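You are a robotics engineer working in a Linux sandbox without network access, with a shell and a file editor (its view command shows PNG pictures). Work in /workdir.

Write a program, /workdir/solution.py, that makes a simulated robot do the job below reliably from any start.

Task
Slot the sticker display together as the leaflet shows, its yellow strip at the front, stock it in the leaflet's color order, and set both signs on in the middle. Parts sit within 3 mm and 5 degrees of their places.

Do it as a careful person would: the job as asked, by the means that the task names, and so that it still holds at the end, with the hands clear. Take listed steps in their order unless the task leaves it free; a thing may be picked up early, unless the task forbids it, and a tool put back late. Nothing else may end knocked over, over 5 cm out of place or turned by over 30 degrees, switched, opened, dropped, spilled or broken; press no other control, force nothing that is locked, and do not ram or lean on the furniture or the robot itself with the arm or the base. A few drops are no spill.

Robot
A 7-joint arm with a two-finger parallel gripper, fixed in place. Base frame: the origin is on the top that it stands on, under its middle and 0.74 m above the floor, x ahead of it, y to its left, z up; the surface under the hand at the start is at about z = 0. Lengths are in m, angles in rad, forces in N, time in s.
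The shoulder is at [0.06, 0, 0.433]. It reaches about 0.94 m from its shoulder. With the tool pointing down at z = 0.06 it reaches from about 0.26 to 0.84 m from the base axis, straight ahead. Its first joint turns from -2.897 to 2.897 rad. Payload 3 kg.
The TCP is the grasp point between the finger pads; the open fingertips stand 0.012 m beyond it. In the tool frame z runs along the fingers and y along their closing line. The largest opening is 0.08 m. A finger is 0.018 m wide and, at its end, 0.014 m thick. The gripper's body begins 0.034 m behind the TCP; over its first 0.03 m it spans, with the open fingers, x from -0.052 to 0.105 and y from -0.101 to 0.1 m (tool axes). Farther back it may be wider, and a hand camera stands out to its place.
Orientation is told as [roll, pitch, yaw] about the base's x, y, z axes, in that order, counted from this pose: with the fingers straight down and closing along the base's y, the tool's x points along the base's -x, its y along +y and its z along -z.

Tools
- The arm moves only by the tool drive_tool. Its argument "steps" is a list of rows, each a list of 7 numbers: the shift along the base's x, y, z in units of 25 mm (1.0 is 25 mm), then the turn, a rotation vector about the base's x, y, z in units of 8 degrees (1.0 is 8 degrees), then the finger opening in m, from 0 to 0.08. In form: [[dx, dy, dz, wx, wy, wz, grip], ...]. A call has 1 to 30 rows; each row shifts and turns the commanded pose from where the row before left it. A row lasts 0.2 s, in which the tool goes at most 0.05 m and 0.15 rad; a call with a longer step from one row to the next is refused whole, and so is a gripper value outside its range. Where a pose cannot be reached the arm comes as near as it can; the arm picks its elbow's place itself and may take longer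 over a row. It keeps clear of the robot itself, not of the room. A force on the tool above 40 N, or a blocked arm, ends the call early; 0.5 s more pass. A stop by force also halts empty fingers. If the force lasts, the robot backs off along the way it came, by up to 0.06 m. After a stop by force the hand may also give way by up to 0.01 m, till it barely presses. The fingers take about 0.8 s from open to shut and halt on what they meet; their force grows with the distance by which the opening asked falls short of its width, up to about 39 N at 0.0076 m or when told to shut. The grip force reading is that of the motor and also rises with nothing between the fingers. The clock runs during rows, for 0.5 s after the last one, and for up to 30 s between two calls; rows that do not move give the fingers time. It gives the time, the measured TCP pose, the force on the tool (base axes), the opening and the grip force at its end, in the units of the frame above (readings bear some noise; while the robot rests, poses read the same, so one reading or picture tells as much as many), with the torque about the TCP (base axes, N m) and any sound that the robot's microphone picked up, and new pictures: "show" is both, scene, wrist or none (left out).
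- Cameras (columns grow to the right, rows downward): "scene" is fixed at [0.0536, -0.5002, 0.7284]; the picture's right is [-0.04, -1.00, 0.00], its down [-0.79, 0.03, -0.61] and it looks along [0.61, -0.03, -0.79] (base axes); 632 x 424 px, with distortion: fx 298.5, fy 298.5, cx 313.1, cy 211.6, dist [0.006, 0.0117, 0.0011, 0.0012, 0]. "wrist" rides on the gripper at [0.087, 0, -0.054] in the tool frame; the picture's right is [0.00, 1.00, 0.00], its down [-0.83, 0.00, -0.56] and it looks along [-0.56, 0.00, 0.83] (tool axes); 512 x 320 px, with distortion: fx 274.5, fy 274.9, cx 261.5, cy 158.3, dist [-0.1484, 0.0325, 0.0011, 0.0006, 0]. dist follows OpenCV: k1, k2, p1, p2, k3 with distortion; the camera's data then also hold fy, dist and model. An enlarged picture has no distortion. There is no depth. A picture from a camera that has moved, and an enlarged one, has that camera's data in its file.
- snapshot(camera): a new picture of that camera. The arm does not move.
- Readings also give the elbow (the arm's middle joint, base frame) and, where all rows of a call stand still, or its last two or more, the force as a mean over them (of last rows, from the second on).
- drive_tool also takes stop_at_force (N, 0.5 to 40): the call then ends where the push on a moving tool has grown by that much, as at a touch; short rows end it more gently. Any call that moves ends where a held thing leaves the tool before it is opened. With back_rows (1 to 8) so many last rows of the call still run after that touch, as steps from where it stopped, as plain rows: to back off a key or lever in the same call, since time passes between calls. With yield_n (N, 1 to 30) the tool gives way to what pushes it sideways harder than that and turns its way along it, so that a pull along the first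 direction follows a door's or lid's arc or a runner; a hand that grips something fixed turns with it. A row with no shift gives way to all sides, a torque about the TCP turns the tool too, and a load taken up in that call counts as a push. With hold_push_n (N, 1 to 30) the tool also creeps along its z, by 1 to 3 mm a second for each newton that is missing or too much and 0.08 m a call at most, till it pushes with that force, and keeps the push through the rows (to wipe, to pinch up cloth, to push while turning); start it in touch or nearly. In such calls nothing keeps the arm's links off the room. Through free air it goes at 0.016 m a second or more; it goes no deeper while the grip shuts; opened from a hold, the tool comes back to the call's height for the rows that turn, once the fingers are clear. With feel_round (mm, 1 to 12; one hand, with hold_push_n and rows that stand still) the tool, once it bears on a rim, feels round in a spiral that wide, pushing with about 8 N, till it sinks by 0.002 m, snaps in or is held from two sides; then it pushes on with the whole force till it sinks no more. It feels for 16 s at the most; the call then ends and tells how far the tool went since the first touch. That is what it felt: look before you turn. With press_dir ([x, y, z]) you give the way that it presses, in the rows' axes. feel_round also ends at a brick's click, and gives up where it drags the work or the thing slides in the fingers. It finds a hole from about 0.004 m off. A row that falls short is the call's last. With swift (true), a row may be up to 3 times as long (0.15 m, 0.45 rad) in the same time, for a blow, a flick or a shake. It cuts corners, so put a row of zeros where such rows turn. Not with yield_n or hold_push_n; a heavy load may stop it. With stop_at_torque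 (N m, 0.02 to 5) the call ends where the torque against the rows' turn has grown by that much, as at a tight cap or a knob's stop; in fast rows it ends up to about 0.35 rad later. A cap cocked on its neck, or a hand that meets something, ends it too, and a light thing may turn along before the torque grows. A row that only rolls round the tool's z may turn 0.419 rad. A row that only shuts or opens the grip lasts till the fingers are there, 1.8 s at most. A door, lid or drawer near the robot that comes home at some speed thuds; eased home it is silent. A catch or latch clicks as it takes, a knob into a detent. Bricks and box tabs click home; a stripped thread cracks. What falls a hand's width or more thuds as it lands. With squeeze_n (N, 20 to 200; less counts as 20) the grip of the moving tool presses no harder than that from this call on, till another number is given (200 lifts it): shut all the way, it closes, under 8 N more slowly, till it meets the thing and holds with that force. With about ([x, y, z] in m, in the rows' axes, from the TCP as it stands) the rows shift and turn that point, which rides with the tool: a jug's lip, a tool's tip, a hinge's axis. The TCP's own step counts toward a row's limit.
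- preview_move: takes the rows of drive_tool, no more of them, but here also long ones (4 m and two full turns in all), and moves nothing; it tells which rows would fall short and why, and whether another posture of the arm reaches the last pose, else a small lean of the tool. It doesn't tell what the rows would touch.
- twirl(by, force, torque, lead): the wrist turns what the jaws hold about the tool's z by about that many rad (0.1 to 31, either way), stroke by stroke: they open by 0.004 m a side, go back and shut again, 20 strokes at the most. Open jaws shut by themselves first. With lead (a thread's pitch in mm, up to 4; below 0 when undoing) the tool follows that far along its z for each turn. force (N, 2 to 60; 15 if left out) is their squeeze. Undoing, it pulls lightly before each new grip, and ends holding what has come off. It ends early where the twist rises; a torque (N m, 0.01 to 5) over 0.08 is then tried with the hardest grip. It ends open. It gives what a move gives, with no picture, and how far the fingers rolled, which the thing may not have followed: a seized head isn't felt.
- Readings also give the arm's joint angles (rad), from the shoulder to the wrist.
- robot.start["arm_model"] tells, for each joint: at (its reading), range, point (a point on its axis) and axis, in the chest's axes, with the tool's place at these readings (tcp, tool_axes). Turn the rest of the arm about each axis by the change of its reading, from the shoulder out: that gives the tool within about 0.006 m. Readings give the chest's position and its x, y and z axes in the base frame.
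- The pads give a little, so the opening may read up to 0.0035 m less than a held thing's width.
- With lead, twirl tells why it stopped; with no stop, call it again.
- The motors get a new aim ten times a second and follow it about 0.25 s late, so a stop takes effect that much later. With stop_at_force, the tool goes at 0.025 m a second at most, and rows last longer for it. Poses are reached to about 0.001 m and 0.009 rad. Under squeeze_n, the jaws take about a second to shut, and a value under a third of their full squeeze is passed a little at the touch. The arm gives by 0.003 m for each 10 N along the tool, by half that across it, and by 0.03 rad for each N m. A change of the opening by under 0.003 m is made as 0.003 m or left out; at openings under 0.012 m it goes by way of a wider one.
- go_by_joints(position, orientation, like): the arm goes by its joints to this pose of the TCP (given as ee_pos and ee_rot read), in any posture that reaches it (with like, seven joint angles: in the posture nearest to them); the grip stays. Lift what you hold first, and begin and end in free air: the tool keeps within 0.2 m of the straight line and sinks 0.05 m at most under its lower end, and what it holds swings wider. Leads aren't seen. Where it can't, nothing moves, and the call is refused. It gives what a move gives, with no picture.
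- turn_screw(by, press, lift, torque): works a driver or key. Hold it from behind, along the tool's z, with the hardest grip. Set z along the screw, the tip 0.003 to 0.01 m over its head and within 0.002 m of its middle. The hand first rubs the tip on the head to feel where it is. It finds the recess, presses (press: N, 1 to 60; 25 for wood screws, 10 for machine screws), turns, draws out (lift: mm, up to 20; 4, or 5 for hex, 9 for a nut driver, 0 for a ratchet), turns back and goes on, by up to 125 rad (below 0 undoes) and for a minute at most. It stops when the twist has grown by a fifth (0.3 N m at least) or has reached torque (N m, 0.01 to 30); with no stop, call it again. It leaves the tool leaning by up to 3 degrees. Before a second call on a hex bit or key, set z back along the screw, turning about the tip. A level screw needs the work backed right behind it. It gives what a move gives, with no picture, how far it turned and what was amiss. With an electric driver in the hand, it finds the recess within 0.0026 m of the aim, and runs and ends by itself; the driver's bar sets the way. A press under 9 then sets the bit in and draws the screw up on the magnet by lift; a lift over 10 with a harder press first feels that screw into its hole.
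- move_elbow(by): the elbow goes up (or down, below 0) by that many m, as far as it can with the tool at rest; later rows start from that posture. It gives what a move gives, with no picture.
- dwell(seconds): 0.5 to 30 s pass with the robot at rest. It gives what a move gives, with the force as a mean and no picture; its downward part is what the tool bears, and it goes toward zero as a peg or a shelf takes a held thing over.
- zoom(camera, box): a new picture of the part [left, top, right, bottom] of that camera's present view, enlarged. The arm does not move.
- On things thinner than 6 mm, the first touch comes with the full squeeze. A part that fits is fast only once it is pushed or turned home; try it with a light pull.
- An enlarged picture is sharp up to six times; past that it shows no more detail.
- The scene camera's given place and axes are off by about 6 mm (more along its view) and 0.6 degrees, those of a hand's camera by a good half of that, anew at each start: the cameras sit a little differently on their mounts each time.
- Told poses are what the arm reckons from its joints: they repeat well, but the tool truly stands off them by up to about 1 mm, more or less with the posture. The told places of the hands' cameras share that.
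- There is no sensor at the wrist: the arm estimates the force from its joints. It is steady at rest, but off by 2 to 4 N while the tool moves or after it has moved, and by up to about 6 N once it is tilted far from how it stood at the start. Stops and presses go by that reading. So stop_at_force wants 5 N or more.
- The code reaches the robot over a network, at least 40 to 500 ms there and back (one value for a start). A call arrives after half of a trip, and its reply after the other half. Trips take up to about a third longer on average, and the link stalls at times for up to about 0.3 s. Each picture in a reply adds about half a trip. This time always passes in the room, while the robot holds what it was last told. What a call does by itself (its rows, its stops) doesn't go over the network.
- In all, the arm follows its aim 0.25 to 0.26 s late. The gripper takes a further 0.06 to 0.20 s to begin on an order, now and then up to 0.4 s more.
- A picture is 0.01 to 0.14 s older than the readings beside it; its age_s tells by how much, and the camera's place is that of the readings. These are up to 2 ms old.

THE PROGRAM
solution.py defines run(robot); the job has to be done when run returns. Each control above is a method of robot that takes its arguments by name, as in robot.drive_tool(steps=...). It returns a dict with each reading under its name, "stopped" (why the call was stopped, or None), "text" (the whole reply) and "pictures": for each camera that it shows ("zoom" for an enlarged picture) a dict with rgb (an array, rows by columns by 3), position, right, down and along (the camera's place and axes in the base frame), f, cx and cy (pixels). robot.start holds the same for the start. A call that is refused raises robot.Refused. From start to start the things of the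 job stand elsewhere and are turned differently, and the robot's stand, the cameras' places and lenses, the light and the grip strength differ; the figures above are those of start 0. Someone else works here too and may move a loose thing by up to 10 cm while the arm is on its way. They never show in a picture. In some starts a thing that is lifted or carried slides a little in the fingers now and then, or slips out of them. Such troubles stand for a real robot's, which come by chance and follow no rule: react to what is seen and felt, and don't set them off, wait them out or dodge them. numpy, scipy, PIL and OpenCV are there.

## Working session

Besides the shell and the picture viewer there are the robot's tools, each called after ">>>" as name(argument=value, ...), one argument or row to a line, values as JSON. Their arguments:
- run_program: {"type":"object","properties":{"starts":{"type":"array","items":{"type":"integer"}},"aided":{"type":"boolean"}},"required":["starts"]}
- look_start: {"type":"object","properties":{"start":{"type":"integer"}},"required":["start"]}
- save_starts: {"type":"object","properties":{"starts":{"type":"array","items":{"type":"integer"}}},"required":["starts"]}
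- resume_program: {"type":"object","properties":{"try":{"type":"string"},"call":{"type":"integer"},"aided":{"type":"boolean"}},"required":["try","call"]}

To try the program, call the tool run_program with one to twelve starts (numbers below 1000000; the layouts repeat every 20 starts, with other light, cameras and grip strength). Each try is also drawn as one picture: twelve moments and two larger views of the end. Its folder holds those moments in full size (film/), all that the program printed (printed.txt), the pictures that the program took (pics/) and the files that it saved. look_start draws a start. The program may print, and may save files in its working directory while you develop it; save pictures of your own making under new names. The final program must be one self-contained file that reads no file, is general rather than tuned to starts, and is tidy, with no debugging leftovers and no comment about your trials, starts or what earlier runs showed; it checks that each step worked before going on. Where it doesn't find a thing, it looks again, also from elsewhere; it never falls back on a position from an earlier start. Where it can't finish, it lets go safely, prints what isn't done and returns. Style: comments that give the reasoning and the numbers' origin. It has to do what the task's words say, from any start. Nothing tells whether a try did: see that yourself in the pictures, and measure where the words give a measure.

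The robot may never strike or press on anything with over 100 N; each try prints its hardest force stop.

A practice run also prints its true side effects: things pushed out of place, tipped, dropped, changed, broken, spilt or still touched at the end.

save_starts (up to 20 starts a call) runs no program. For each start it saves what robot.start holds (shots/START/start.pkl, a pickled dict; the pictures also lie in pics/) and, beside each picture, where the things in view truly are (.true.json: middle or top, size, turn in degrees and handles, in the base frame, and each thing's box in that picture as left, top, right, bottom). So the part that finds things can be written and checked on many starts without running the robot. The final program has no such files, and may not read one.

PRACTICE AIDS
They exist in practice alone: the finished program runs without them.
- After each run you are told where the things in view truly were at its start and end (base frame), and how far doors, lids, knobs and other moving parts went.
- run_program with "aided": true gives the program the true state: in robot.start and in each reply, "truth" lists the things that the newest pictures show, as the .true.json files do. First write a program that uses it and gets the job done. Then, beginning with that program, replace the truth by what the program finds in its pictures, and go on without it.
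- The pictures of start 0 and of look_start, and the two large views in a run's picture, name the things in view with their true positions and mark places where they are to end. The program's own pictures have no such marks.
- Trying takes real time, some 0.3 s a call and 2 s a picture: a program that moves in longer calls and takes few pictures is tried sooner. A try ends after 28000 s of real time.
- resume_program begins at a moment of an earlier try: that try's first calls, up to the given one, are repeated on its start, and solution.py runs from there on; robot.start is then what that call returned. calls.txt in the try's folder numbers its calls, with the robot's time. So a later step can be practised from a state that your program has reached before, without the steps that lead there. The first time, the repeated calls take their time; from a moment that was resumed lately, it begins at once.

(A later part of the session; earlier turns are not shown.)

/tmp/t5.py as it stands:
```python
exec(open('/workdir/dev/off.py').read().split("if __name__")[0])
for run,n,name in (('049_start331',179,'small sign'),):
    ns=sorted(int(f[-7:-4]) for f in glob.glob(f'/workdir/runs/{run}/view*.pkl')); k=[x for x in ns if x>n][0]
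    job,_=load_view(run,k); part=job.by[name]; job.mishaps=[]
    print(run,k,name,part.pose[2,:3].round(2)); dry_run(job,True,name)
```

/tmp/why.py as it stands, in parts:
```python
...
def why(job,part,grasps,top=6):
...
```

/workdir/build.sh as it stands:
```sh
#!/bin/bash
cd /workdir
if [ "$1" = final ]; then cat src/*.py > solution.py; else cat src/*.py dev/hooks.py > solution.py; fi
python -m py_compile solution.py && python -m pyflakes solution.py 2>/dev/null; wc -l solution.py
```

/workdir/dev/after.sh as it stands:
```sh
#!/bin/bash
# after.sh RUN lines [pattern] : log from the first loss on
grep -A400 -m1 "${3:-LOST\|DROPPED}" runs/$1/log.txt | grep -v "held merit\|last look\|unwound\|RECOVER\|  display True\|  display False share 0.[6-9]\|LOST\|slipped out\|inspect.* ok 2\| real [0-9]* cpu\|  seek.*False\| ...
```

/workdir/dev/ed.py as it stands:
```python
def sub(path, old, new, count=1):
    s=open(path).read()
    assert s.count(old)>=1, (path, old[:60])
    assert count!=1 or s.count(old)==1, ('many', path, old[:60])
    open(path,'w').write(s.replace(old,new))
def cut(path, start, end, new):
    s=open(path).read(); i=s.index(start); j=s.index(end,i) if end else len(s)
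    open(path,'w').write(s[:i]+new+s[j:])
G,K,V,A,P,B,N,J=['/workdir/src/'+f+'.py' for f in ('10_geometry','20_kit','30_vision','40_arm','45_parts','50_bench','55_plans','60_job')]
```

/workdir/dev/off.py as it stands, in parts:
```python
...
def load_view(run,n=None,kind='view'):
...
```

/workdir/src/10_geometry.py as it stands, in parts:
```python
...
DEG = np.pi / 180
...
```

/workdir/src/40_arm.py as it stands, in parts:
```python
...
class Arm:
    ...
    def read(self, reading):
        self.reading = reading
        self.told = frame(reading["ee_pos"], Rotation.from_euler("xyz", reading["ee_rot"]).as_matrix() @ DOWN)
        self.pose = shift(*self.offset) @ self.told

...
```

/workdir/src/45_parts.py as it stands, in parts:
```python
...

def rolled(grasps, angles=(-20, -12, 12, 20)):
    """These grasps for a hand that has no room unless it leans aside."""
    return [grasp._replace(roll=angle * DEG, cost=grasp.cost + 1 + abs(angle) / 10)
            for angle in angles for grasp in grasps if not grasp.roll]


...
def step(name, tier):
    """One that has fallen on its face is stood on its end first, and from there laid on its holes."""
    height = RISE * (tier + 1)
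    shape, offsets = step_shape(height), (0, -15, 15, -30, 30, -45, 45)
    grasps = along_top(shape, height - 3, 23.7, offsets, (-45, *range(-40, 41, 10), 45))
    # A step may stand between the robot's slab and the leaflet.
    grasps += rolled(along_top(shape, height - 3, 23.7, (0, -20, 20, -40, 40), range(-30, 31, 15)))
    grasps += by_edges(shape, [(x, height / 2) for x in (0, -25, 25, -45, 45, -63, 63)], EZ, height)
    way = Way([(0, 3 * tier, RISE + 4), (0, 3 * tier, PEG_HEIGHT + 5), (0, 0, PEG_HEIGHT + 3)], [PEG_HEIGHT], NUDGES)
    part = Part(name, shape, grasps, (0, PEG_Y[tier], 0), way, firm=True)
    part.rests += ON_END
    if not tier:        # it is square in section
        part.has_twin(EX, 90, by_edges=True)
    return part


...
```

```bash
cd /workdir; cat > /tmp/t6.py <<'E'
exec(open('/tmp/why.py').read().split("if __name__=='__main__'")[0])
job,_=load_view('049_start331',185); part=job.by['header sign']; print(part.may_lie, part.upright)
why(job,part,rolled(part.grasps),12)
why(job,part,rolled(part.grasps,(-8,-6,6,8)),6)
E
timeout 300 python3 -u /tmp/t6.py | sed 's/np.float64//g' | cut -c1-200
```

```text
True True
552 grasps 162 reachable
  0.0 [('back panel', (0.0))] (0 0 79) w 3 lean 32 roll -12 head 60.2 [ 0.5  0.2 -0.8]
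  0.0 [('back panel', (0.0))] (0 0 78) w 3 lean 23 roll -12 head 59.9 [ 0.3  0.2 -0.9]
  0.0 [('back panel', (0.0))] (0 0 77) w 3 lean 16 roll -12 head 59.6 [ 0.2  0.2 -1. ]
  0.0 [('back panel', (0.0))] (0 0 76) w 3 lean 12 roll -12 head 59.6 [ 0.   0.2 -1. ]
  0.0 [('back panel', (0.0))] (0 0 77) w 3 lean 16 roll -12 head 59.6 [-0.2  0.2 -1. ]
  0.0 [('back panel', (0.0))] (0 0 78) w 3 lean 23 roll -12 head 59.8 [-0.3  0.2 -0.9]
  0.0 [('back panel', (0.0))] (-20 0 78) w 3 lean 23 roll -12 head 59.9 [ 0.3  0.2 -0.9]
  0.0 [('back panel', (0.0))] (-20 0 77) w 3 lean 16 roll -12 head 59.7 [ 0.2  0.2 -1. ]
  0.0 [('back panel', (0.0))] (-20 0 76) w 3 lean 12 roll -12 head 59.6 [ 0.   0.2 -1. ]
  0.0 [('back panel', (0.0))] (-20 0 77) w 3 lean 16 roll -12 head 59.7 [-0.2  0.2 -1. ]
  0.0 [('back panel', (0.0))] (-20 0 78) w 3 lean 23 roll -12 head 59.9 [-0.3  0.2 -0.9]
  0.0 [('back panel', (0.0))] (-20 0 79) w 3 lean 32 roll -12 head 60.2 [-0.5  0.2 -0.8]
552 grasps 184 reachable
  11.1 [] (0 0 76) w 3 lean 8 roll -8 head 61.2 [-0.  -0.1 -1. ]
  11.1 [] (0 0 76) w 3 lean 8 roll 8 head 61.2 [-0.  -0.1 -1. ]
  11.1 [] (20 0 76) w 3 lean 8 roll -8 head 61.2 [-0.  -0.1 -1. ]
  11.1 [] (20 0 76) w 3 lean 8 roll 8 head 61.2 [-0.  -0.1 -1. ]
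  10.9 [] (-20 0 76) w 3 lean 8 roll -8 head 61.3 [-0.  -0.1 -1. ]
  10.9 [] (-20 0 76) w 3 lean 8 roll 8 head 61.3 [-0.  -0.1 -1. ]
```

```bash
cd /workdir; cat > /tmp/e6.py <<'E'
exec(open('/workdir/dev/ed.py').read())
sub(P,"def rolled(grasps, angles=(-20, -12, 12, 20)):","def rolled(grasps, angles=(7, 13, 20)):")
sub(P,'''    return [grasp._replace(roll=angle * DEG, cost=grasp.cost + 1 + abs(angle) / 10)
            for angle in angles for grasp in grasps if not grasp.roll]''','''    return [grasp._replace(roll=sign * angle * DEG, cost=grasp.cost + 1 + angle / 10)
            for sign, angle, grasp in itertools.product((-1, 1), angles, grasps) if not grasp.roll]''')
sub(P,"range(-30, 31, 15)))\n","range(-30, 31, 15)), (12, 20))\n")
E
python3 /tmp/e6.py; timeout 500 python3 -u /tmp/t5.py | cut -c1-200; ./build.sh; python3 - <<'E'
import json
r={"drops":{"rail":2,"panel":1},"where":[0.05,0.85],"until":"small sign"}
s={"drops":{"sign":2},"where":[0.03,0.85],"skip":"box"}
json.dump({"real":2400,"scene":0,"per":{**{str(k):r for k in (320,322,325,334,338,341,346,349)},**{str(k):s for k in (328,331,344,352)}}},open('/workdir/dev/cfg.json','w'))
E
```

```text
049_start331 185 small sign [ 0. -0.  1.]
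   small sign | header sign MAT(-226 111 -18)[0. 0. 1.] (0 0 76) w 3 lean 7 0 roll 7 price 2.07 open 23 t 2.0
   small sign |   (0 0 31) w 36 lean 0 0 roll 0 price 0.53 open 46 t 0.1
2633 solution.py
```

>>> run_program(
  starts=[320,322,325,334,338,341,346,349,328,331,344,352],
  aided=true,
)

```text
start 320: the program ran to its end; ended at 1055 s after 338 calls; force stops 0; side effects: none; picture: runs/050_start320/film.png
truly, at the start (base frame, m): low step middle [0.301, -0.219, 0.021], turned -133.0 degrees; high step middle [0.262, -0.191, 0.033], turned 45.0 degrees; stepped side middle [0.38, -0.112, 0.06], turned 45.0 degrees; stepped side middle [0.426, -0.066, 0.06], turned 45.0 degrees; slotted rail middle [0.463, -0.393, 0.02], turned 45.0 degrees; slotted rail middle [0.424, -0.354, 0.02], turned 45.0 degrees; slotted rail middle [0.385, -0.315, 0.02], turned 45.0 degrees; back panel middle [0.346, -0.276, 0.032], turned 45.0 degrees; red sticker box middle [0.717, 0.03, 0.041], turned 77.0 degrees; orange sticker box middle [0.675, -0.158, 0.041], turned 10.0 degrees; yellow sticker box middle [0.878, 0.017, 0.041], turned -79.0 degrees; green sticker box middle [0.583, -0.278, 0.041], turned -61.0 degrees; teal sticker box middle [0.865, 0.087, 0.041], turned 26.0 degrees; blue sticker box middle [0.774, -0.063, 0.041], turned -106.0 degrees; purple sticker box middle [0.803, -0.107, 0.041], turned 30.0 degrees; pink sticker box middle [0.643, 0.208, 0.041], turned 85.0 degrees
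truly, at the end (base frame, m): low step middle [0.557, -0.133, 0.039], turned -135.0 degrees; high step middle [0.54, -0.116, 0.051], turned 45.0 degrees; stepped side middle [0.608, -0.078, 0.07], turned 45.0 degrees; stepped side middle [0.501, -0.185, 0.07], turned 45.0 degrees; slotted rail middle [0.426, -0.062, 0.024], turned -135.0 degrees; slotted rail middle [0.581, -0.157, 0.038], turned 45.0 degrees; slotted rail middle [0.385, -0.315, 0.02], turned 45.0 degrees; back panel middle [0.511, -0.088, 0.058], turned 89.0 degrees; red sticker box middle [0.717, 0.03, 0.041], turned 77.0 degrees; orange sticker box middle [0.675, -0.158, 0.041], turned 10.0 degrees; yellow sticker box middle [0.878, 0.017, 0.041], turned -79.0 degrees; green sticker box middle [0.583, -0.278, 0.041], turned -61.0 degrees; teal sticker box middle [0.865, 0.087, 0.041], turned 26.0 degrees; blue sticker box middle [0.774, -0.063, 0.041], turned -106.0 degrees; purple sticker box middle [0.803, -0.107, 0.041], turned 30.0 degrees; pink sticker box middle [0.643, 0.208, 0.041], turned 85.0 degrees
The middle rail is given up for now: there is no way to grip the middle rail.
Not in place: middle rail, rear rail, back panel, small sign, yellow box, orange box, red box, blue box, teal box, green box, brown box, pink box, purple box, header sign.

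start 322: the program ran to its end; ended at 595 s after 264 calls; force stops 0; side effects: none; picture: runs/050_start322/film.png
truly, at the start (base frame, m): low step middle [0.25, -0.18, 0.021], turned 0.0 degrees; high step middle [0.25, -0.12, 0.033], turned 0.0 degrees; stepped side middle [0.39, -0.148, 0.06], turned 0.0 degrees; stepped side middle [0.455, -0.148, 0.06], turned 0.0 degrees; slotted rail middle [0.25, -0.405, 0.02], turned 0.0 degrees; slotted rail middle [0.25, -0.35, 0.02], turned 0.0 degrees; slotted rail middle [0.25, -0.295, 0.02], turned 0.0 degrees; back panel middle [0.25, -0.24, 0.032], turned 0.0 degrees; red sticker box middle [0.464, -0.398, 0.041], turned 173.0 degrees; orange sticker box middle [0.763, -0.307, 0.041], turned 38.0 degrees; yellow sticker box middle [0.637, -0.438, 0.041], turned 118.0 degrees; green sticker box middle [0.544, -0.411, 0.041], turned 168.0 degrees; teal sticker box middle [0.863, -0.188, 0.041], turned 152.0 degrees; blue sticker box middle [0.674, -0.37, 0.041], turned -143.0 degrees; purple sticker box middle [0.495, -0.129, 0.041], turned 161.0 degrees; pink sticker box middle [0.73, -0.183, 0.041], turned -18.0 degrees
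truly, at the end (base frame, m): low step middle [0.5, -0.288, 0.039], turned 0.0 degrees; high step middle [0.501, -0.263, 0.051], turned 0.0 degrees; stepped side middle [0.575, -0.285, 0.07], turned 0.0 degrees; stepped side middle [0.426, -0.285, 0.07], turned 0.0 degrees; slotted rail middle [0.5, -0.296, 0.062], turned 0.0 degrees; slotted rail middle [0.5, -0.321, 0.038], turned 0.0 degrees; slotted rail middle [0.5, -0.272, 0.086], turned 0.0 degrees; back panel middle [0.5, -0.248, 0.098], turned 0.0 degrees; red sticker box middle [0.464, -0.398, 0.041], turned 173.0 degrees; orange sticker box middle [0.763, -0.307, 0.041], turned 38.0 degrees; yellow sticker box middle [0.637, -0.438, 0.041], turned 118.0 degrees; green sticker box middle [0.544, -0.411, 0.041], turned 168.0 degrees; teal sticker box middle [0.863, -0.188, 0.041], turned 152.0 degrees; blue sticker box middle [0.674, -0.37, 0.041], turned -143.0 degrees; purple sticker box middle [0.667, -0.197, 0.041], turned 150.0 degrees; pink sticker box middle [0.73, -0.183, 0.041], turned -18.0 degrees

start 325: the program ran to its end; ended at 727 s after 308 calls; force stops 0; side effects: none; picture: runs/050_start325/film.png
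truly, at the start (base frame, m): low step middle [0.356, -0.076, 0.021], turned 43.0 degrees; high step middle [0.262, -0.049, 0.033], turned 45.0 degrees; stepped side middle [0.38, 0.03, 0.06], turned 45.0 degrees; stepped side middle [0.426, 0.076, 0.06], turned 45.0 degrees; slotted rail middle [0.463, -0.251, 0.02], turned 45.0 degrees; slotted rail middle [0.424, -0.212, 0.02], turned 45.0 degrees; slotted rail middle [0.385, -0.173, 0.02], turned 45.0 degrees; back panel middle [0.346, -0.134, 0.032], turned 45.0 degrees; red sticker box middle [0.727, -0.017, 0.041], turned -109.0 degrees; orange sticker box middle [0.782, 0.148, 0.041], turned 120.0 degrees; yellow sticker box middle [0.73, 0.188, 0.041], turned 6.0 degrees; green sticker box middle [0.833, 0.088, 0.041], turned -135.0 degrees; teal sticker box middle [0.74, 0.32, 0.041], turned -140.0 degrees; blue sticker box middle [0.446, 0.128, 0.041], turned -49.0 degrees; purple sticker box middle [0.719, 0.261, 0.041], turned -26.0 degrees; pink sticker box middle [0.834, 0.202, 0.041], turned -129.0 degrees
truly, at the end (base frame, m): low step middle [0.557, 0.008, 0.039], turned 45.0 degrees; high step middle [0.539, 0.026, 0.051], turned 45.0 degrees; stepped side middle [0.608, 0.063, 0.07], turned 45.0 degrees; stepped side middle [0.502, -0.042, 0.07], turned 45.0 degrees; slotted rail middle [0.547, 0.019, 0.086], turned 45.0 degrees; slotted rail middle [0.581, -0.016, 0.038], turned 45.0 degrees; slotted rail middle [0.576, 0.014, 0.069], turned 45.0 degrees; back panel middle [0.529, 0.036, 0.098], turned 45.0 degrees; red sticker box middle [0.612, 0.189, 0.041], turned -60.0 degrees; orange sticker box middle [0.782, 0.148, 0.041], turned 120.0 degrees; yellow sticker box middle [0.73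, 0.188, 0.041], turned 6.0 degrees; green sticker box middle [0.833, 0.088, 0.041], turned -135.0 degrees; teal sticker box middle [0.74, 0.32, 0.041], turned -140.0 degrees; blue sticker box middle [0.446, 0.128, 0.041], turned -49.0 degrees; purple sticker box middle [0.719, 0.261, 0.041], turned -26.0 degrees; pink sticker box middle [0.834, 0.202, 0.041], turned -129.0 degrees

start 334: the program ran to its end; ended at 1137 s after 436 calls; force stops 0; side effects: none; picture: runs/050_start334/film.png
truly, at the start (base frame, m): low step middle [0.25, -0.13, 0.021], turned 0.0 degrees; high step middle [0.25, -0.07, 0.033], turned 0.0 degrees; stepped side middle [0.39, -0.098, 0.06], turned 0.0 degrees; stepped side middle [0.455, -0.098, 0.06], turned 0.0 degrees; slotted rail middle [0.25, -0.355, 0.02], turned 0.0 degrees; slotted rail middle [0.25, -0.3, 0.02], turned 0.0 degrees; slotted rail middle [0.25, -0.245, 0.02], turned 0.0 degrees; back panel middle [0.25, -0.19, 0.032], turned 0.0 degrees; red sticker box middle [0.87, -0.315, 0.041], turned -10.0 degrees; orange sticker box middle [0.735, -0.278, 0.041], turned 153.0 degrees; yellow sticker box middle [0.637, -0.107, 0.041], turned 153.0 degrees; green sticker box middle [0.749, -0.151, 0.041], turned -60.0 degrees; teal sticker box middle [0.837, -0.361, 0.041], turned -38.0 degrees; blue sticker box middle [0.627, -0.263, 0.041], turned 89.0 degrees; purple sticker box middle [0.746, -0.219, 0.041], turned -104.0 degrees; pink sticker box middle [0.682, -0.347, 0.041], turned -58.0 degrees
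truly, at the end (base frame, m): low step middle [0.5, -0.238, 0.039], turned 0.0 degrees; high step middle [0.5, -0.213, 0.051], turned 0.0 degrees; stepped side middle [0.575, -0.235, 0.07], turned 0.0 degrees; stepped side middle [0.426, -0.235, 0.07], turned 0.0 degrees; slotted rail middle [0.5, -0.271, 0.038], turned 0.0 degrees; slotted rail middle [0.5, -0.247, 0.062], turned -180.0 degrees; slotted rail middle [0.5, -0.223, 0.086], turned 0.0 degrees; back panel middle [0.5, -0.198, 0.098], turned 0.0 degrees; red sticker box middle [0.87, -0.315, 0.041], turned -10.0 degrees; orange sticker box middle [0.735, -0.278, 0.041], turned 153.0 degrees; yellow sticker box middle [0.637, -0.107, 0.041], turned 153.0 degrees; green sticker box middle [0.749, -0.151, 0.041], turned -60.0 degrees; teal sticker box middle [0.837, -0.361, 0.041], turned -38.0 degrees; blue sticker box middle [0.627, -0.263, 0.041], turned 89.0 degrees; purple sticker box middle [0.746, -0.219, 0.041], turned -104.0 degrees; pink sticker box middle [0.682, -0.347, 0.041], turned -58.0 degrees

start 338: the program ran to its end; ended at 617 s after 250 calls; force stops 0; side effects: none; picture: runs/050_start338/film.png
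truly, at the start (base frame, m): low step middle [0.304, -0.233, 0.021], turned 45.0 degrees; high step middle [0.262, -0.191, 0.033], turned 45.0 degrees; stepped side middle [0.38, -0.112, 0.06], turned 45.0 degrees; stepped side middle [0.426, -0.066, 0.06], turned 45.0 degrees; slotted rail middle [0.463, -0.393, 0.02], turned 45.0 degrees; slotted rail middle [0.424, -0.354, 0.02], turned 45.0 degrees; slotted rail middle [0.385, -0.315, 0.02], turned 45.0 degrees; back panel middle [0.346, -0.276, 0.032], turned 45.0 degrees; red sticker box middle [0.818, 0.059, 0.041], turned -23.0 degrees; orange sticker box middle [0.614, 0.208, 0.041], turned 116.0 degrees; yellow sticker box middle [0.625, -0.216, 0.041], turned 65.0 degrees; green sticker box middle [0.682, 0.113, 0.041], turned -72.0 degrees; teal sticker box middle [0.923, 0.018, 0.041], turned -24.0 degrees; blue sticker box middle [0.864, -0.045, 0.041], turned -123.0 degrees; purple sticker box middle [0.665, -0.163, 0.041], turned 65.0 degrees; pink sticker box middle [0.869, 0.088, 0.041], turned -134.0 degrees
truly, at the end (base frame, m): low step middle [0.557, -0.133, 0.039], turned 45.0 degrees; high step middle [0.54, -0.116, 0.051], turned 45.0 degrees; stepped side middle [0.608, -0.079, 0.07], turned 45.0 degrees; stepped side middle [0.503, -0.184, 0.07], turned 45.0 degrees; slotted rail middle [0.564, -0.14, 0.062], turned 45.0 degrees; slotted rail middle [0.581, -0.157, 0.038], turned 45.0 degrees; slotted rail middle [0.547, -0.123, 0.086], turned 45.0 degrees; back panel middle [0.53, -0.105, 0.098], turned 45.0 degrees; red sticker box middle [0.818, 0.059, 0.041], turned -23.0 degrees; orange sticker box middle [0.614, 0.208, 0.041], turned 116.0 degrees; yellow sticker box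 middle [0.626, -0.217, 0.041], turned 67.0 degrees; green sticker box middle [0.682, 0.113, 0.041], turned -72.0 degrees; teal sticker box middle [0.923, 0.018, 0.041], turned -24.0 degrees; blue sticker box middle [0.864, -0.045, 0.041], turned -123.0 degrees; purple sticker box middle [0.665, -0.163, 0.041], turned 65.0 degrees; pink sticker box middle [0.869, 0.088, 0.041], turned -134.0 degrees

start 341: the program ran to its end; ended at 629 s after 281 calls; force stops 0; side effects: none; picture: runs/050_start341/film.png
truly, at the start (base frame, m): low step middle [0.375, -0.163, 0.021], turned 45.0 degrees; high step middle [0.332, -0.12, 0.033], turned 45.0 degrees; stepped side middle [0.451, -0.041, 0.06], turned 45.0 degrees; stepped side middle [0.497, 0.005, 0.06], turned 45.0 degrees; slotted rail middle [0.534, -0.322, 0.02], turned 45.0 degrees; slotted rail middle [0.495, -0.283, 0.02], turned 45.0 degrees; slotted rail middle [0.456, -0.244, 0.02], turned 45.0 degrees; back panel middle [0.417, -0.205, 0.032], turned 45.0 degrees; red sticker box middle [0.726, 0.043, 0.041], turned 152.0 degrees; orange sticker box middle [0.841, -0.041, 0.041], turned 56.0 degrees; yellow sticker box middle [0.872, 0.168, 0.041], turned 149.0 degrees; green sticker box middle [0.87, 0.022, 0.041], turned -36.0 degrees; teal sticker box middle [0.91, 0.074, 0.041], turned 28.0 degrees; blue sticker box middle [0.695, 0.115, 0.041], turned 60.0 degrees; purple sticker box middle [0.823, 0.066, 0.041], turned 161.0 degrees; pink sticker box middle [0.779, 0.279, 0.041], turned -162.0 degrees
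truly, at the end (base frame, m): low step middle [0.628, -0.062, 0.039], turned 45.0 degrees; high step middle [0.611, -0.044, 0.051], turned 45.0 degrees; stepped side middle [0.574, -0.113, 0.07], turned 45.0 degrees; stepped side middle [0.679, -0.008, 0.07], turned 45.0 degrees; slotted rail middle [0.635, -0.069, 0.062], turned 45.0 degrees; slotted rail middle [0.652, -0.087, 0.038], turned 45.0 degrees; slotted rail middle [0.618, -0.052, 0.086], turned 45.0 degrees; back panel middle [0.601, -0.035, 0.098], turned -135.0 degrees; red sticker box middle [0.726, 0.043, 0.041], turned 152.0 degrees; orange sticker box middle [0.841, -0.041, 0.041], turned 56.0 degrees; yellow sticker box middle [0.872, 0.168, 0.041], turned 149.0 degrees; green sticker box middle [0.87, 0.022, 0.041], turned -36.0 degrees; teal sticker box middle [0.91, 0.074, 0.041], turned 28.0 degrees; blue sticker box middle [0.695, 0.115, 0.041], turned 60.0 degrees; purple sticker box middle [0.823, 0.066, 0.041], turned 161.0 degrees; pink sticker box middle [0.779, 0.279, 0.041], turned -162.0 degrees

start 346: the program ran to its end; ended at 947 s after 356 calls; force stops 0; side effects: none; picture: runs/050_start346/film.png
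truly, at the start (base frame, m): low step middle [0.304, -0.233, 0.021], turned 45.0 degrees; high step middle [0.262, -0.191, 0.033], turned 45.0 degrees; stepped side middle [0.38, -0.112, 0.06], turned 45.0 degrees; stepped side middle [0.426, -0.066, 0.06], turned 45.0 degrees; slotted rail middle [0.463, -0.393, 0.02], turned 45.0 degrees; slotted rail middle [0.424, -0.354, 0.02], turned 45.0 degrees; slotted rail middle [0.385, -0.315, 0.02], turned 45.0 degrees; back panel middle [0.346, -0.276, 0.032], turned 45.0 degrees; red sticker box middle [0.79, 0.095, 0.041], turned -158.0 degrees; orange sticker box middle [0.449, -0.029, 0.041], turned -9.0 degrees; yellow sticker box middle [0.506, 0.06, 0.041], turned 59.0 degrees; green sticker box middle [0.699, 0.216, 0.041], turned -47.0 degrees; teal sticker box middle [0.894, 0.005, 0.041], turned -41.0 degrees; blue sticker box middle [0.748, 0.051, 0.041], turned 6.0 degrees; purple sticker box middle [0.701, -0.019, 0.041], turned -168.0 degrees; pink sticker box middle [0.691, -0.142, 0.041], turned -15.0 degrees
truly, at the end (base frame, m): low step middle [0.555, -0.129, 0.039], turned 43.0 degrees; high step middle [0.538, -0.112, 0.051], turned 43.0 degrees; stepped side middle [0.5, -0.179, 0.07], turned 43.0 degrees; stepped side middle [0.608, -0.077, 0.07], turned 43.0 degrees; slotted rail middle [0.562, -0.136, 0.062], turned 43.0 degrees; slotted rail middle [0.579, -0.154, 0.038], turned -137.0 degrees; slotted rail middle [0.546, -0.119, 0.086], turned 43.0 degrees; back panel middle [0.529, -0.101, 0.098], turned -137.0 degrees; red sticker box middle [0.79, 0.095, 0.041], turned -158.0 degrees; orange sticker box middle [0.689, 0.071, 0.041], turned 60.0 degrees; yellow sticker box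 middle [0.506, 0.06, 0.041], turned 59.0 degrees; green sticker box middle [0.699, 0.216, 0.041], turned -47.0 degrees; teal sticker box middle [0.895, 0.005, 0.041], turned -41.0 degrees; blue sticker box middle [0.748, 0.051, 0.041], turned 6.0 degrees; purple sticker box middle [0.701, -0.019, 0.041], turned -168.0 degrees; pink sticker box middle [0.691, -0.142, 0.041], turned -15.0 degrees

start 349: the program ran to its end; ended at 767 s after 308 calls; force stops 0; side effects: none; picture: runs/050_start349/film.png
truly, at the start (base frame, m): low step middle [0.304, -0.233, 0.021], turned 45.0 degrees; high step middle [0.262, -0.191, 0.033], turned 45.0 degrees; stepped side middle [0.38, -0.112, 0.06], turned 45.0 degrees; stepped side middle [0.426, -0.066, 0.06], turned 45.0 degrees; slotted rail middle [0.463, -0.393, 0.02], turned 45.0 degrees; slotted rail middle [0.424, -0.354, 0.02], turned 45.0 degrees; slotted rail middle [0.385, -0.315, 0.02], turned 45.0 degrees; back panel middle [0.346, -0.276, 0.032], turned 45.0 degrees; red sticker box middle [0.732, 0.182, 0.041], turned -44.0 degrees; orange sticker box middle [0.605, 0.19, 0.041], turned -170.0 degrees; yellow sticker box middle [0.657, 0.091, 0.041], turned 167.0 degrees; green sticker box middle [0.694, 0.223, 0.041], turned 47.0 degrees; teal sticker box middle [0.889, -0.016, 0.041], turned 156.0 degrees; blue sticker box middle [0.657, -0.192, 0.041], turned -136.0 degrees; purple sticker box middle [0.757, 0.094, 0.041], turned -114.0 degrees; pink sticker box middle [0.871, 0.059, 0.041], turned 166.0 degrees
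truly, at the end (base frame, m): low step middle [0.557, -0.133, 0.039], turned -135.0 degrees; high step middle [0.54, -0.116, 0.051], turned 45.0 degrees; stepped side middle [0.608, -0.078, 0.07], turned 45.0 degrees; stepped side middle [0.503, -0.184, 0.07], turned 45.0 degrees; slotted rail middle [0.547, -0.123, 0.086], turned 45.0 degrees; slotted rail middle [0.564, -0.14, 0.062], turned 45.0 degrees; slotted rail middle [0.582, -0.158, 0.038], turned 45.0 degrees; back panel middle [0.53, -0.105, 0.098], turned -135.0 degrees; red sticker box middle [0.732, 0.182, 0.041], turned -44.0 degrees; orange sticker box middle [0.605, 0.189, 0.041], turned -170.0 degrees; yellow sticker box middle [0.657, 0.091, 0.041], turned 167.0 degrees; teal sticker box middle [0.889, -0.016, 0.041], turned 156.0 degrees; blue sticker box middle [0.657, -0.192, 0.041], turned -136.0 degrees; purple sticker box middle [0.757, 0.094, 0.041], turned -114.0 degrees; pink sticker box middle [0.871, 0.059, 0.041], turned 166.0 degrees; brown sticker box middle [0.588, -0.257, 0.041], turned 60.0 degrees

start 328: the program ran to its end; ended at 658 s after 266 calls; force stops 0; side effects: none; picture: runs/050_start328/film.png
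truly, at the start (base frame, m): low step middle [0.304, -0.233, 0.021], turned 45.0 degrees; high step middle [0.262, -0.191, 0.033], turned 45.0 degrees; stepped side middle [0.38, -0.112, 0.06], turned 45.0 degrees; stepped side middle [0.426, -0.066, 0.06], turned 45.0 degrees; slotted rail middle [0.463, -0.393, 0.02], turned 45.0 degrees; slotted rail middle [0.424, -0.354, 0.02], turned 45.0 degrees; slotted rail middle [0.385, -0.315, 0.02], turned 45.0 degrees; back panel middle [0.346, -0.276, 0.032], turned 45.0 degrees; red sticker box middle [0.674, -0.166, 0.041], turned -105.0 degrees; orange sticker box middle [0.536, 0.01, 0.041], turned 137.0 degrees; yellow sticker box middle [0.611, 0.065, 0.041], turned -78.0 degrees; green sticker box middle [0.539, 0.065, 0.041], turned -45.0 degrees; teal sticker box middle [0.887, -0.013, 0.041], turned -34.0 degrees; blue sticker box middle [0.716, -0.189, 0.041], turned 46.0 degrees; purple sticker box middle [0.757, 0.136, 0.041], turned -137.0 degrees; pink sticker box middle [0.791, -0.045, 0.041], turned -170.0 degrees
truly, at the end (base frame, m): low step middle [0.558, -0.133, 0.039], turned 45.0 degrees; high step middle [0.54, -0.115, 0.051], turned 45.0 degrees; stepped side middle [0.608, -0.078, 0.07], turned 45.0 degrees; stepped side middle [0.503, -0.184, 0.07], turned 45.0 degrees; slotted rail middle [0.547, -0.122, 0.086], turned 45.0 degrees; slotted rail middle [0.582, -0.157, 0.038], turned 45.0 degrees; slotted rail middle [0.564, -0.139, 0.062], turned 45.0 degrees; back panel middle [0.53, -0.104, 0.098], turned 45.0 degrees; red sticker box middle [0.674, -0.166, 0.041], turned -105.0 degrees; orange sticker box middle [0.535, 0.01, 0.041], turned 137.0 degrees; yellow sticker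 box middle [0.611, 0.065, 0.041], turned -78.0 degrees; green sticker box middle [0.539, 0.065, 0.041], turned -45.0 degrees; teal sticker box middle [0.887, -0.013, 0.041], turned -34.0 degrees; blue sticker box middle [0.716, -0.189, 0.041], turned 46.0 degrees; purple sticker box middle [0.757, 0.136, 0.041], turned -137.0 degrees; pink sticker box middle [0.791, -0.045, 0.041], turned -170.0 degrees
Not in place: yellow box, orange box, red box, blue box, teal box, green box, brown box, pink box, purple box.

start 331: the program ran to its end; ended at 469 s after 227 calls; force stops 0; side effects: none; picture: runs/050_start331/film.png
truly, at the start (base frame, m): low step middle [0.375, -0.233, 0.021], turned 45.0 degrees; high step middle [0.332, -0.191, 0.033], turned 45.0 degrees; stepped side middle [0.451, -0.112, 0.06], turned 45.0 degrees; stepped side middle [0.497, -0.066, 0.06], turned 45.0 degrees; slotted rail middle [0.534, -0.393, 0.02], turned 45.0 degrees; slotted rail middle [0.495, -0.354, 0.02], turned 45.0 degrees; slotted rail middle [0.456, -0.315, 0.02], turned 45.0 degrees; back panel middle [0.417, -0.276, 0.032], turned 45.0 degrees; red sticker box middle [0.838, 0.256, 0.009], turned -56.0 degrees; orange sticker box middle [0.787, -0.081, 0.041], turned 7.0 degrees; yellow sticker box middle [0.718, -0.211, 0.041], turned 28.0 degrees; green sticker box middle [0.867, -0.058, 0.041], turned 61.0 degrees; teal sticker box middle [0.755, -0.154, 0.041], turned -84.0 degrees; blue sticker box middle [0.706, -0.006, 0.041], turned -178.0 degrees; purple sticker box middle [0.763, 0.21, 0.041], turned 143.0 degrees; pink sticker box middle [0.682, 0.182, 0.041], turned 113.0 degrees
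truly, at the end (base frame, m): low step middle [0.627, -0.133, 0.039], turned 45.0 degrees; high step middle [0.61, -0.116, 0.051], turned 45.0 degrees; stepped side middle [0.679, -0.079, 0.07], turned 45.0 degrees; stepped side middle [0.573, -0.184, 0.07], turned 45.0 degrees; slotted rail middle [0.617, -0.123, 0.086], turned 45.0 degrees; slotted rail middle [0.651, -0.157, 0.038], turned 45.0 degrees; slotted rail middle [0.634, -0.141, 0.062], turned 45.0 degrees; back panel middle [0.6, -0.105, 0.098], turned 45.0 degrees; red sticker box middle [0.838, 0.256, 0.009], turned -56.0 degrees; orange sticker box middle [0.787, -0.081, 0.041], turned 7.0 degrees; yellow sticker box middle [0.718, -0.211, 0.041], turned 28.0 degrees; green sticker box middle [0.867, -0.058, 0.041], turned 61.0 degrees; teal sticker box middle [0.755, -0.154, 0.041], turned -84.0 degrees; blue sticker box middle [0.706, -0.006, 0.041], turned -178.0 degrees; purple sticker box middle [0.763, 0.21, 0.041], turned 143.0 degrees; pink sticker box middle [0.682, 0.182, 0.041], turned 113.0 degrees
Not in place: yellow box, orange box, red box, blue box, teal box, green box, brown box, pink box, purple box.

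start 344: the program ran to its end; ended at 674 s after 295 calls; force stops 0; side effects: none; picture: runs/050_start344/film.png
truly, at the start (base frame, m): low step middle [0.304, -0.233, 0.021], turned 45.0 degrees; high step middle [0.262, -0.191, 0.033], turned 45.0 degrees; stepped side middle [0.38, -0.112, 0.06], turned 45.0 degrees; stepped side middle [0.426, -0.066, 0.06], turned 45.0 degrees; slotted rail middle [0.463, -0.393, 0.02], turned 45.0 degrees; slotted rail middle [0.424, -0.354, 0.02], turned 45.0 degrees; slotted rail middle [0.385, -0.315, 0.02], turned 45.0 degrees; back panel middle [0.346, -0.276, 0.032], turned 45.0 degrees; red sticker box middle [0.912, 0.045, 0.041], turned 39.0 degrees; orange sticker box middle [0.74, 0.221, 0.041], turned 67.0 degrees; yellow sticker box middle [0.665, -0.235, 0.041], turned -90.0 degrees; green sticker box middle [0.805, -0.002, 0.041], turned -68.0 degrees; teal sticker box middle [0.691, -0.165, 0.041], turned -45.0 degrees; blue sticker box middle [0.865, 0.075, 0.041], turned -167.0 degrees; purple sticker box middle [0.694, 0.006, 0.041], turned 80.0 degrees; pink sticker box middle [0.704, 0.153, 0.041], turned -51.0 degrees
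truly, at the end (base frame, m): low step middle [0.557, -0.133, 0.039], turned 45.0 degrees; high step middle [0.54, -0.116, 0.051], turned 45.0 degrees; stepped side middle [0.608, -0.078, 0.07], turned 45.0 degrees; stepped side middle [0.502, -0.184, 0.07], turned 45.0 degrees; slotted rail middle [0.564, -0.139, 0.062], turned 45.0 degrees; slotted rail middle [0.582, -0.157, 0.038], turned 45.0 degrees; slotted rail middle [0.546, -0.122, 0.086], turned 45.0 degrees; back panel middle [0.529, -0.105, 0.098], turned 45.0 degrees; red sticker box middle [0.912, 0.045, 0.041], turned 39.0 degrees; orange sticker box middle [0.74, 0.221, 0.041], turned 67.0 degrees; yellow sticker box middle [0.618, 0.056, 0.041], turned -60.0 degrees; green sticker box middle [0.805, -0.002, 0.041], turned -68.0 degrees; teal sticker box middle [0.681, 0.092, 0.041], turned -30.0 degrees; blue sticker box middle [0.866, 0.075, 0.041], turned -167.0 degrees; purple sticker box middle [0.694, 0.006, 0.041], turned 80.0 degrees; pink sticker box middle [0.704, 0.153, 0.041], turned -51.0 degrees
Not in place: yellow box, orange box, red box, blue box, teal box, green box, brown box, pink box, purple box.

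start 352: the program ran to its end; ended at 593 s after 251 calls; force stops 0; side effects: none; picture: runs/050_start352/film.png
truly, at the start (base frame, m): low step middle [0.298, -0.264, 0.021], turned 57.0 degrees; high step middle [0.262, -0.191, 0.033], turned 45.0 degrees; stepped side middle [0.38, -0.112, 0.06], turned 45.0 degrees; stepped side middle [0.426, -0.066, 0.06], turned 45.0 degrees; slotted rail middle [0.463, -0.393, 0.02], turned 45.0 degrees; slotted rail middle [0.424, -0.354, 0.02], turned 45.0 degrees; slotted rail middle [0.385, -0.315, 0.02], turned 45.0 degrees; back panel middle [0.346, -0.276, 0.032], turned 45.0 degrees; red sticker box middle [0.913, 0.005, 0.041], turned -140.0 degrees; orange sticker box middle [0.736, 0.192, 0.041], turned 176.0 degrees; yellow sticker box middle [0.783, -0.093, 0.041], turned -48.0 degrees; green sticker box middle [0.678, 0.001, 0.041], turned -136.0 degrees; teal sticker box middle [0.85, 0.061, 0.041], turned 19.0 degrees; blue sticker box middle [0.687, 0.141, 0.041], turned -115.0 degrees; purple sticker box middle [0.762, 0.006, 0.041], turned -77.0 degrees; pink sticker box middle [0.781, 0.125, 0.041], turned 19.0 degrees
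truly, at the end (base frame, m): low step middle [0.557, -0.133, 0.039], turned 45.0 degrees; high step middle [0.54, -0.116, 0.051], turned 45.0 degrees; stepped side middle [0.609, -0.078, 0.07], turned 45.0 degrees; stepped side middle [0.503, -0.184, 0.07], turned 45.0 degrees; slotted rail middle [0.564, -0.14, 0.062], turned 45.0 degrees; slotted rail middle [0.582, -0.157, 0.038], turned 45.0 degrees; slotted rail middle [0.547, -0.122, 0.086], turned 45.0 degrees; back panel middle [0.53, -0.105, 0.098], turned 45.0 degrees; red sticker box middle [0.913, 0.005, 0.041], turned -140.0 degrees; orange sticker box middle [0.736, 0.192, 0.041], turned 176.0 degrees; yellow sticker box middle [0.783, -0.093, 0.041], turned -48.0 degrees; green sticker box middle [0.678, 0.001, 0.041], turned -136.0 degrees; teal sticker box middle [0.85, 0.061, 0.041], turned 19.0 degrees; blue sticker box middle [0.687, 0.141, 0.041], turned -115.0 degrees; purple sticker box middle [0.762, 0.006, 0.041], turned -77.0 degrees; pink sticker box middle [0.781, 0.125, 0.041], turned 19.0 degrees
Not in place: yellow box, orange box, red box, blue box, teal box, green box, brown box, pink box, purple box.
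```

```bash
cd /workdir; for s in 325 320; do echo == $s; bash dev/after.sh 050_start$s 75; done
```

```text
== 325
[ 34   96s]   DROPPED ON PURPOSE back panel from 29 mm
[ 39  107s]   seek back panel True (623.6 94.3 32.0)  TRUE-est (-1 -1 0) 0/0 yaw 0
[ 46  129s]   STUDIED back panel True [1.65, 1.65, 1.65] at (106 10 5) up [-0. -0.  1.]  TRUE-est (-1 -0 0) 0/0 yaw 0
[ 53  146s] TROUBLE in take : the fingers closed to 0 mm
[ 64  175s]   STUDIED low step True [1.89, 0.47] at (-282 82 -6) up [ 0. -0.  1.]  TRUE-est (0 -0 -0) 0/0 yaw -1
[ 73  192s]   took low step (45 0 21) w 24 open 34 gap 23.4 lean 0 price 4.09 r 0.31  TRUE-est (-1 -1 -0) 0/0 yaw -1
[ 76  202s]   lower h=1.1
[ 79  204s]   inspect low step ok 1 merit 1.41 0.4 mm 0.3 deg (-0.2 -0.4 0.0)  TRUE-est (-1 -1 0) 0/0 yaw 0
[ 79  204s]   plan high step cpu 2.1 high step
[ 81  209s]   plan high step cpu 2.1 high step
[ 88  222s]   lower h=-2.3
[ 90  226s]   parked at (-251 165 -18) up [-0.  0.  1.]
[ 90  226s] TROUBLE in take : it slid in the fingers
[ 92  228s]   plan high step cpu 2.0 high step
[ 94  232s]   plan high step cpu 2.2 high step
[ 96  236s]   plan high step cpu 2.1 high step
[102  246s]   took high step (0 0 48) w 24 open 42 gap 23.4 lean 32 roll -12 price 6.31 r 0.27  TRUE-est (-1 -1 -0) 0/0 yaw -0
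[105  257s]   lower h=0.3
[108  260s]   inspect high step ok 1 merit 1.49 0.5 mm 0.3 deg (0.5 -0.1 -0.1)  TRUE-est (-1 -1 0) 0/0 yaw -0
[115  272s]   took left side (22 0 76) w 6 open 18 gap 6.1 lean 0 price 3.11 r 0.42  TRUE-est (-1 -1 0) 0/0 yaw -0
[119  283s]   lower h=1.0
[122  286s]   inspect left side ok 1 merit 1.86 0.5 mm 0.3 deg (0.2 0.2 0.2)  TRUE-est (-1 -1 0) 0/0 yaw -0
[129  295s]   took right side (22 0 76) w 6 open 24 gap 6.1 lean 0 price 3.08 r 0.37  TRUE-est (-1 -0 -0) 0/0 yaw -0
[133  308s]   lower h=0.4
[136  311s]   inspect right side ok 1 merit 1.87 0.4 mm 0.2 deg (-0.2 0.3 0.2)  TRUE-est (-1 -1 -0) 0/0 yaw -0
[143  325s]   took front rail (12 0 24) w 5 open 12 gap 4.2 lean 0 price 4.09 r 0.47  TRUE-est (-1 -0 -0) 0/0 yaw -0
[146  330s]   DROPPED ON PURPOSE front rail from 78 mm
[150  336s]   seek front rail True (515.9 -120.4 11.5)  TRUE-est (-9 5 14) 87/90 yaw 2
[159  365s]   STUDIED front rail True [1.04, 1.35, 1.76] at (-129 -59 -2) up [ 0.15 -0.99  0.04]  TRUE-est (-1 -1 -0) 87/88 yaw 0
[159  365s]   plan front rail cpu 3.2 front rail
[162  380s]   plan front rail cpu 3.0 front rail
[168  395s]   took front rail (89 -13 11) w 22 open 34 gap 21.1 lean 37 price 6.44 r 0.59  TRUE-est (-1 -1 -0) 87/88 yaw 0
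[172  407s]   lower h=7.3
[173  410s]   lower h=7.3
[174  412s]   lower h=7.3
[175  415s]   lower h=7.2
[176  417s]   lower h=7.1
[177  420s]   lower h=0.1
[179  424s]   parked at (-239 -58 71) up [ 1.  -0.1  0. ]
[188  457s]   STUDIED front rail True [0.53, 1.64, 1.54] at (-251 -52 71) up [ 0.99 -0.15 -0.  ]  TRUE-est (-1 -1 -0) 90/90 yaw 0
[188  457s]   plan front rail cpu 2.4 front rail
[191  475s]   plan front rail cpu 2.7 front rail
[196  486s]   took front rail (72 0 23) w 5 open 24 gap 4.8 lean 46 price 6.86 r 0.45  TRUE-est (-1 -1 -0) 90/90 yaw -1
[199  498s]   lower h=0.5
[201  500s]   parked at (-342 7 -18) up [0. 0. 1.]
[208  511s]   took front rail (-12 0 24) w 5 open 22 gap 4.2 lean 0 price 3.41 r 0.37  TRUE-est (-1 -1 0) 0/0 yaw 0
[211  521s]   lower h=0.1
[214  524s]   inspect front rail ok 1 merit 1.89 0.4 mm 0.2 deg (0.2 -0.2 0.2)  TRUE-est (-0 -1 -0) 0/0 yaw -0
[221  536s]   took middle rail (12 0 24) w 5 open 12 gap 4.2 lean 0 price 4.08 r 0.42  TRUE-est (-1 -0 -0) 0/0 yaw -0
[224  541s]   DROPPED ON PURPOSE middle rail from 102 mm
[237  574s]   STUDIED middle rail True [0.55, 1.59] at (-134 -7 27) up [-0.43  0.46  0.77]  TRUE-est (14 -1 7) 39/39 yaw -0
[245  598s]   took middle rail (10 0 33) w 5 open 20 gap 3.8 lean 28 price 4.31 r 0.45  TRUE-est (15 -2 7) 39/39 yaw -0
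[248  606s]   lower h=-3.5
[262  633s]   took rear rail (-12 0 24) w 5 open 12 gap 4.2 lean 0 price 3.78 r 0.52  TRUE-est (-1 -0 -0) 0/0 yaw -0
[265  642s]   lower h=3.2
[270  649s]   plan back panel cpu 2.6 red box
[272  654s]   plan back panel cpu 2.6 red box
[278  663s]   took red box (0 0 60) w 17 open 35 gap 16.3 lean 0 price 3.40 r 0.73  TRUE-est (-1 -1 -0) 0/0 yaw 0
[281  673s]   lower h=-0.3
[283  676s]   parked at (167 87 -18) up [0. 0. 1.]
[290  690s]   took back panel (-72 0 47) w 5 open 19 gap 4.8 lean 45 price 6.59 r 0.68  TRUE-est (-1 -1 0) 0/0 yaw 0
[293  700s]   lower h=-0.2
[295  703s]   parked at (78 -103 -18) up [0. 0. 1.]
[302  713s]   took back panel (-12 0 42) w 5 open 18 gap 4.5 lean 0 price 3.02 r 0.68  TRUE-est (-5 -2 0) 0/0 yaw 0
[305  723s]   lower h=-0.0
[308  727s]   inspect back panel ok 1 merit 1.75 0.4 mm 0.4 deg (-0.3 0.3 0.2)  TRUE-est (-1 -1 0) 0/0 yaw -0
[308  727s] STOP until
[308  727s] END real 890
== 320
[106  258s]   DROPPED ON PURPOSE front rail from 66 mm
[110  266s]   seek front rail True (491.4 -274.5 20.0)  TRUE-est (-5 4 14) 5/0 yaw 1
[119  296s]   STUDIED front rail True [0.33, 1.77] at (-151 -52 7) up [ 0.08 -0.04  1.  ]  TRUE-est (-2 1 -0) 5/5 yaw -0
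[127  318s]   took front rail (-12 0 24) w 5 open 24 gap 4.1 lean 5 price 3.36 r 0.55  TRUE-est (-1 1 -0) 5/5 yaw -0
[130  327s]   lower h=0.5
[133  331s]   inspect front rail ok 1 merit 1.96 0.3 mm 0.2 deg (-0.1 -0.3 0.2)  TRUE-est (-0 1 -1) 0/0 yaw -0
[140  345s]   took middle rail (12 0 24) w 5 open 12 gap 4.1 lean 0 price 4.03 r 0.61  TRUE-est (-2 1 -0) 0/0 yaw -0
[143  351s]   DROPPED ON PURPOSE middle rail from 90 mm
[147  358s]   seek middle rail True (550.6 -223.6 29.5)  TRUE-est (-1 1 0) 90/90 yaw -0
[154  381s]   STUDIED middle rail True [1.81, 1.81] at (-69 -62 2) up [0. 1. 0.]  TRUE-est (-1 0 0) 90/90 yaw -0
[154  381s]   plan middle rail cpu 11.8 middle rail
[157  406s]   plan middle rail cpu 10.7 middle rail
[163  430s]   took middle rail (-89 10 11) w 22 open 40 gap 21.1 lean 0 price 5.48 r 0.56  TRUE-est (-2 0 0) 90/90 yaw -0
[166  440s]   lower h=2.4
[168  444s]   parked at (-274 87 -16) up [0. 1. 0.]
[176  476s]   STUDIED middle rail True [1.72, 1.72] at (-270 77 -16) up [-0.  1. -0.]  TRUE-est (-1 0 0) 90/90 yaw -0
[176  476s]   plan middle rail cpu 10.7 middle rail
[179  503s]   plan middle rail cpu 10.2 back panel
[181  515s]   plan middle rail cpu 11.3 back panel
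[186  535s]   took back panel (-12 0 42) w 5 open 24 gap 4.3 lean 0 price 3.51 r 0.44  TRUE-est (-1 0 -0) 0/0 yaw -0
[189  542s]   DROPPED ON PURPOSE back panel from 130 mm
[193  550s]   seek back panel True (516.7 -96.5 29.5)  TRUE-est (2 10 28) 68/90 yaw -3
[200  574s]   STUDIED back panel True [0.56, 0.61, 1.84] at (0 61 31) up [ 0.44 -0.81  0.38]  TRUE-est (-1 1 -1) 68/68 yaw 0
[200  574s]   plan middle rail cpu 2.2 middle rail
[202  582s]   plan middle rail cpu 2.1 middle rail
[208  599s]   took middle rail (-80 13 11) w 22 open 40 gap 21.1 lean 45 price 6.57 r 0.43  TRUE-est (-1 0 0) 90/90 yaw -0
[211  611s]   lower h=0.4
[213  615s]   parked at (-115 148 71) up [-1.   0.1  0. ]
[223  651s]   STUDIED middle rail True [0.77, 0.27, 1.79] at (-42 140 -4) up [ 0.   -1.   -0.01]  TRUE-est (-0 0 -0) 90/91 yaw 0
[223  651s]   plan middle rail cpu 1.5 None
[223  651s] TROUBLE in approach : there is no way to grip the middle rail
[238  707s]   STUDIED middle rail True [1.21, 1.77] at (-43 140 -3) up [ 0.   -1.   -0.01]  TRUE-est (-1 1 -0) 90/90 yaw 0
[238  707s]   plan middle rail cpu 1.6 None
[238  707s] TROUBLE in approach : there is no way to grip the middle rail
[254  764s]   STUDIED middle rail True [0.73, 1.77] at (-43 140 -2) up [-0.   -1.   -0.01]  TRUE-est (-0 0 0) 90/91 yaw 0
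[254  764s]   plan middle rail cpu 1.4 None
[254  764s] TROUBLE in approach : there is no way to grip the middle rail
[270  821s]   STUDIED middle rail True [0.87, 1.76] at (-43 140 -2) up [-0.   -1.   -0.01]  TRUE-est (-0 1 0) 90/91 yaw 0
[270  821s]   plan middle rail cpu 1.2 None
[270  821s] TROUBLE in approach : there is no way to grip the middle rail
[286  877s]   STUDIED middle rail True [0.77, 1.76] at (-43 140 -2) up [ 0.   -1.   -0.01]  TRUE-est (-1 0 -0) 90/90 yaw 0
[286  877s]   plan middle rail cpu 1.3 None
[286  877s] TROUBLE in approach : there is no way to grip the middle rail
[302  934s]   STUDIED middle rail True [0.85, 1.77] at (-43 140 -2) up [ 0.   -1.   -0.01]  TRUE-est (-0 1 0) 90/90 yaw 0
[302  934s]   plan middle rail cpu 1.3 None
[302  934s] TROUBLE in approach : there is no way to grip the middle rail
[318  990s]   STUDIED middle rail True [0.66, 1.77] at (-43 140 -2) up [ 0.   -1.   -0.01]  TRUE-est (-0 1 0) 90/90 yaw 0
[318  990s]   plan middle rail cpu 1.4 None
[318  990s] TROUBLE in approach : there is no way to grip the middle rail
[334 1048s]   STUDIED middle rail True [0.74, 1.77] at (-44 140 -2) up [ 0.   -1.   -0.01]  TRUE-est (-0 1 0) 90/91 yaw 0
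[334 1048s]   plan middle rail cpu 1.4 None
[334 1048s] TROUBLE in approach : there is no way to grip the middle rail
[338 1055s] TROUBLE in travel : there is no free way to where the hand should go
[338 1055s] END real 1094
```

```bash
cd /workdir; awk -F'[][ ]+' '$2>=224 && $2<=272' runs/050_start325/log.txt | cut -c1-170; python3 dev/off.py 050_start325 1 2 247 251 253 255 2>&1 | tail -3; ls runs/050_start325/view2[3-6]*
```

```text
[224  541s]   DROPPED ON PURPOSE middle rail from 102 mm
[224  541s]   LOST middle rail
[224  541s] TROUBLE in hover : it slipped out of the fingers
[224  541s]   RECOVER None
[226  543s] MIDDLE RAIL real 704 cpu 85 j3 -0.4
[228  546s]   seek middle rail False False 
[237  574s]   STUDIED middle rail True [0.55, 1.59] at (-134 -7 27) up [-0.43  0.46  0.77]  TRUE-est (14 -1 7) tilt 39/39 yaw -0
[242  594s]   last look 1.64 (0.1 -0.2 0.2)(0.0 -0.0 -0.1)  TRUE-est (15 -2 7) tilt 39/39 yaw -0
[245  598s]   took middle rail (10 0 33) w 5 open 20 gap 3.8 lean 28 roll 0 price 4.31 r 0.45  TRUE-est (15 -2 7) tilt 39/39 yaw -0
[247  601s]   held merit 1.66 (6.4 0.0 -6.8)(-0.0 0.5 0.0) gap 3.8  TRUE-est (14 -1 8) tilt 1/1 yaw -0
[248  606s]   lower h=-3.5 off (0.2 0.3) F (-0 0 1)  
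[251  609s]   display True share 0.79 (0.2 -0.1 0.2)(0.0 -0.0 -0.1)
[253  616s]   unwound [-1.988, 0.408, 2.087, 2.218, -0.386, 1.157, 0.3] [-0.019, -0.187, 0.016, 2.232, 0.003, 1.093, -0.007]
[255  622s]   inspect middle rail ok 2 merit 1.15 0.9 mm 0.3 deg (-0.4 0.3 0.8)  TRUE-est (16 -1 6) tilt 4/0 yaw -0
[255  622s] REAR RAIL real 764 cpu 91 j3 -0.0
[259  628s]   last look 1.92 (0.2 -0.0 -0.0)(-0.0 -0.0 -0.1)  TRUE-est (-1 -0 -0) tilt 0/0 yaw -0
[262  633s]   took rear rail (-12 0 24) w 5 open 12 gap 4.2 lean 0 roll 0 price 3.78 r 0.52  TRUE-est (-1 -0 -0) tilt 0/0 yaw -0
[264  637s]   held merit 1.78 (0.4 0.0 0.0)(0.0 -0.2 -0.0) gap 4.2  TRUE-est (-1 -1 -4) tilt 3/0 yaw 0
[264  637s]   display True share 0.68 (-0.3 -0.1 -0.2)(0.0 -0.0 -0.0)
[265  642s]   lower h=3.2 off (0.1 0.2) F (1 -2 1)  
[270  649s]   inspect rear rail ok 2 merit 1.76 0.7 mm 0.2 deg (-0.4 0.3 0.4)  TRUE-est (-1 -1 -0) tilt 0/0 yaw 0
[270  649s] BACK PANEL real 793 cpu 94 j3 -0.2
[270  649s]   plan back panel cpu 2.6 red box
[272  654s]   plan back panel cpu 2.6 red box
    d=pickle.load(open(f,'rb'))
                  ~~~~^^^^^^^^
FileNotFoundError: [Errno 2] No such file or directory: '/workdir/runs/050_start325/view253.pkl'
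runs/050_start325/view230.pkl
runs/050_start325/view233.pkl
runs/050_start325/view237.pkl
runs/050_start325/view240.pkl
runs/050_start325/view242.pkl
runs/050_start325/view247.pkl
runs/050_start325/view251.pkl
runs/050_start325/view255.pkl
runs/050_start325/view257.pkl
runs/050_start325/view259.pkl
runs/050_start325/view264.pkl
runs/050_start325/view268.pkl
```

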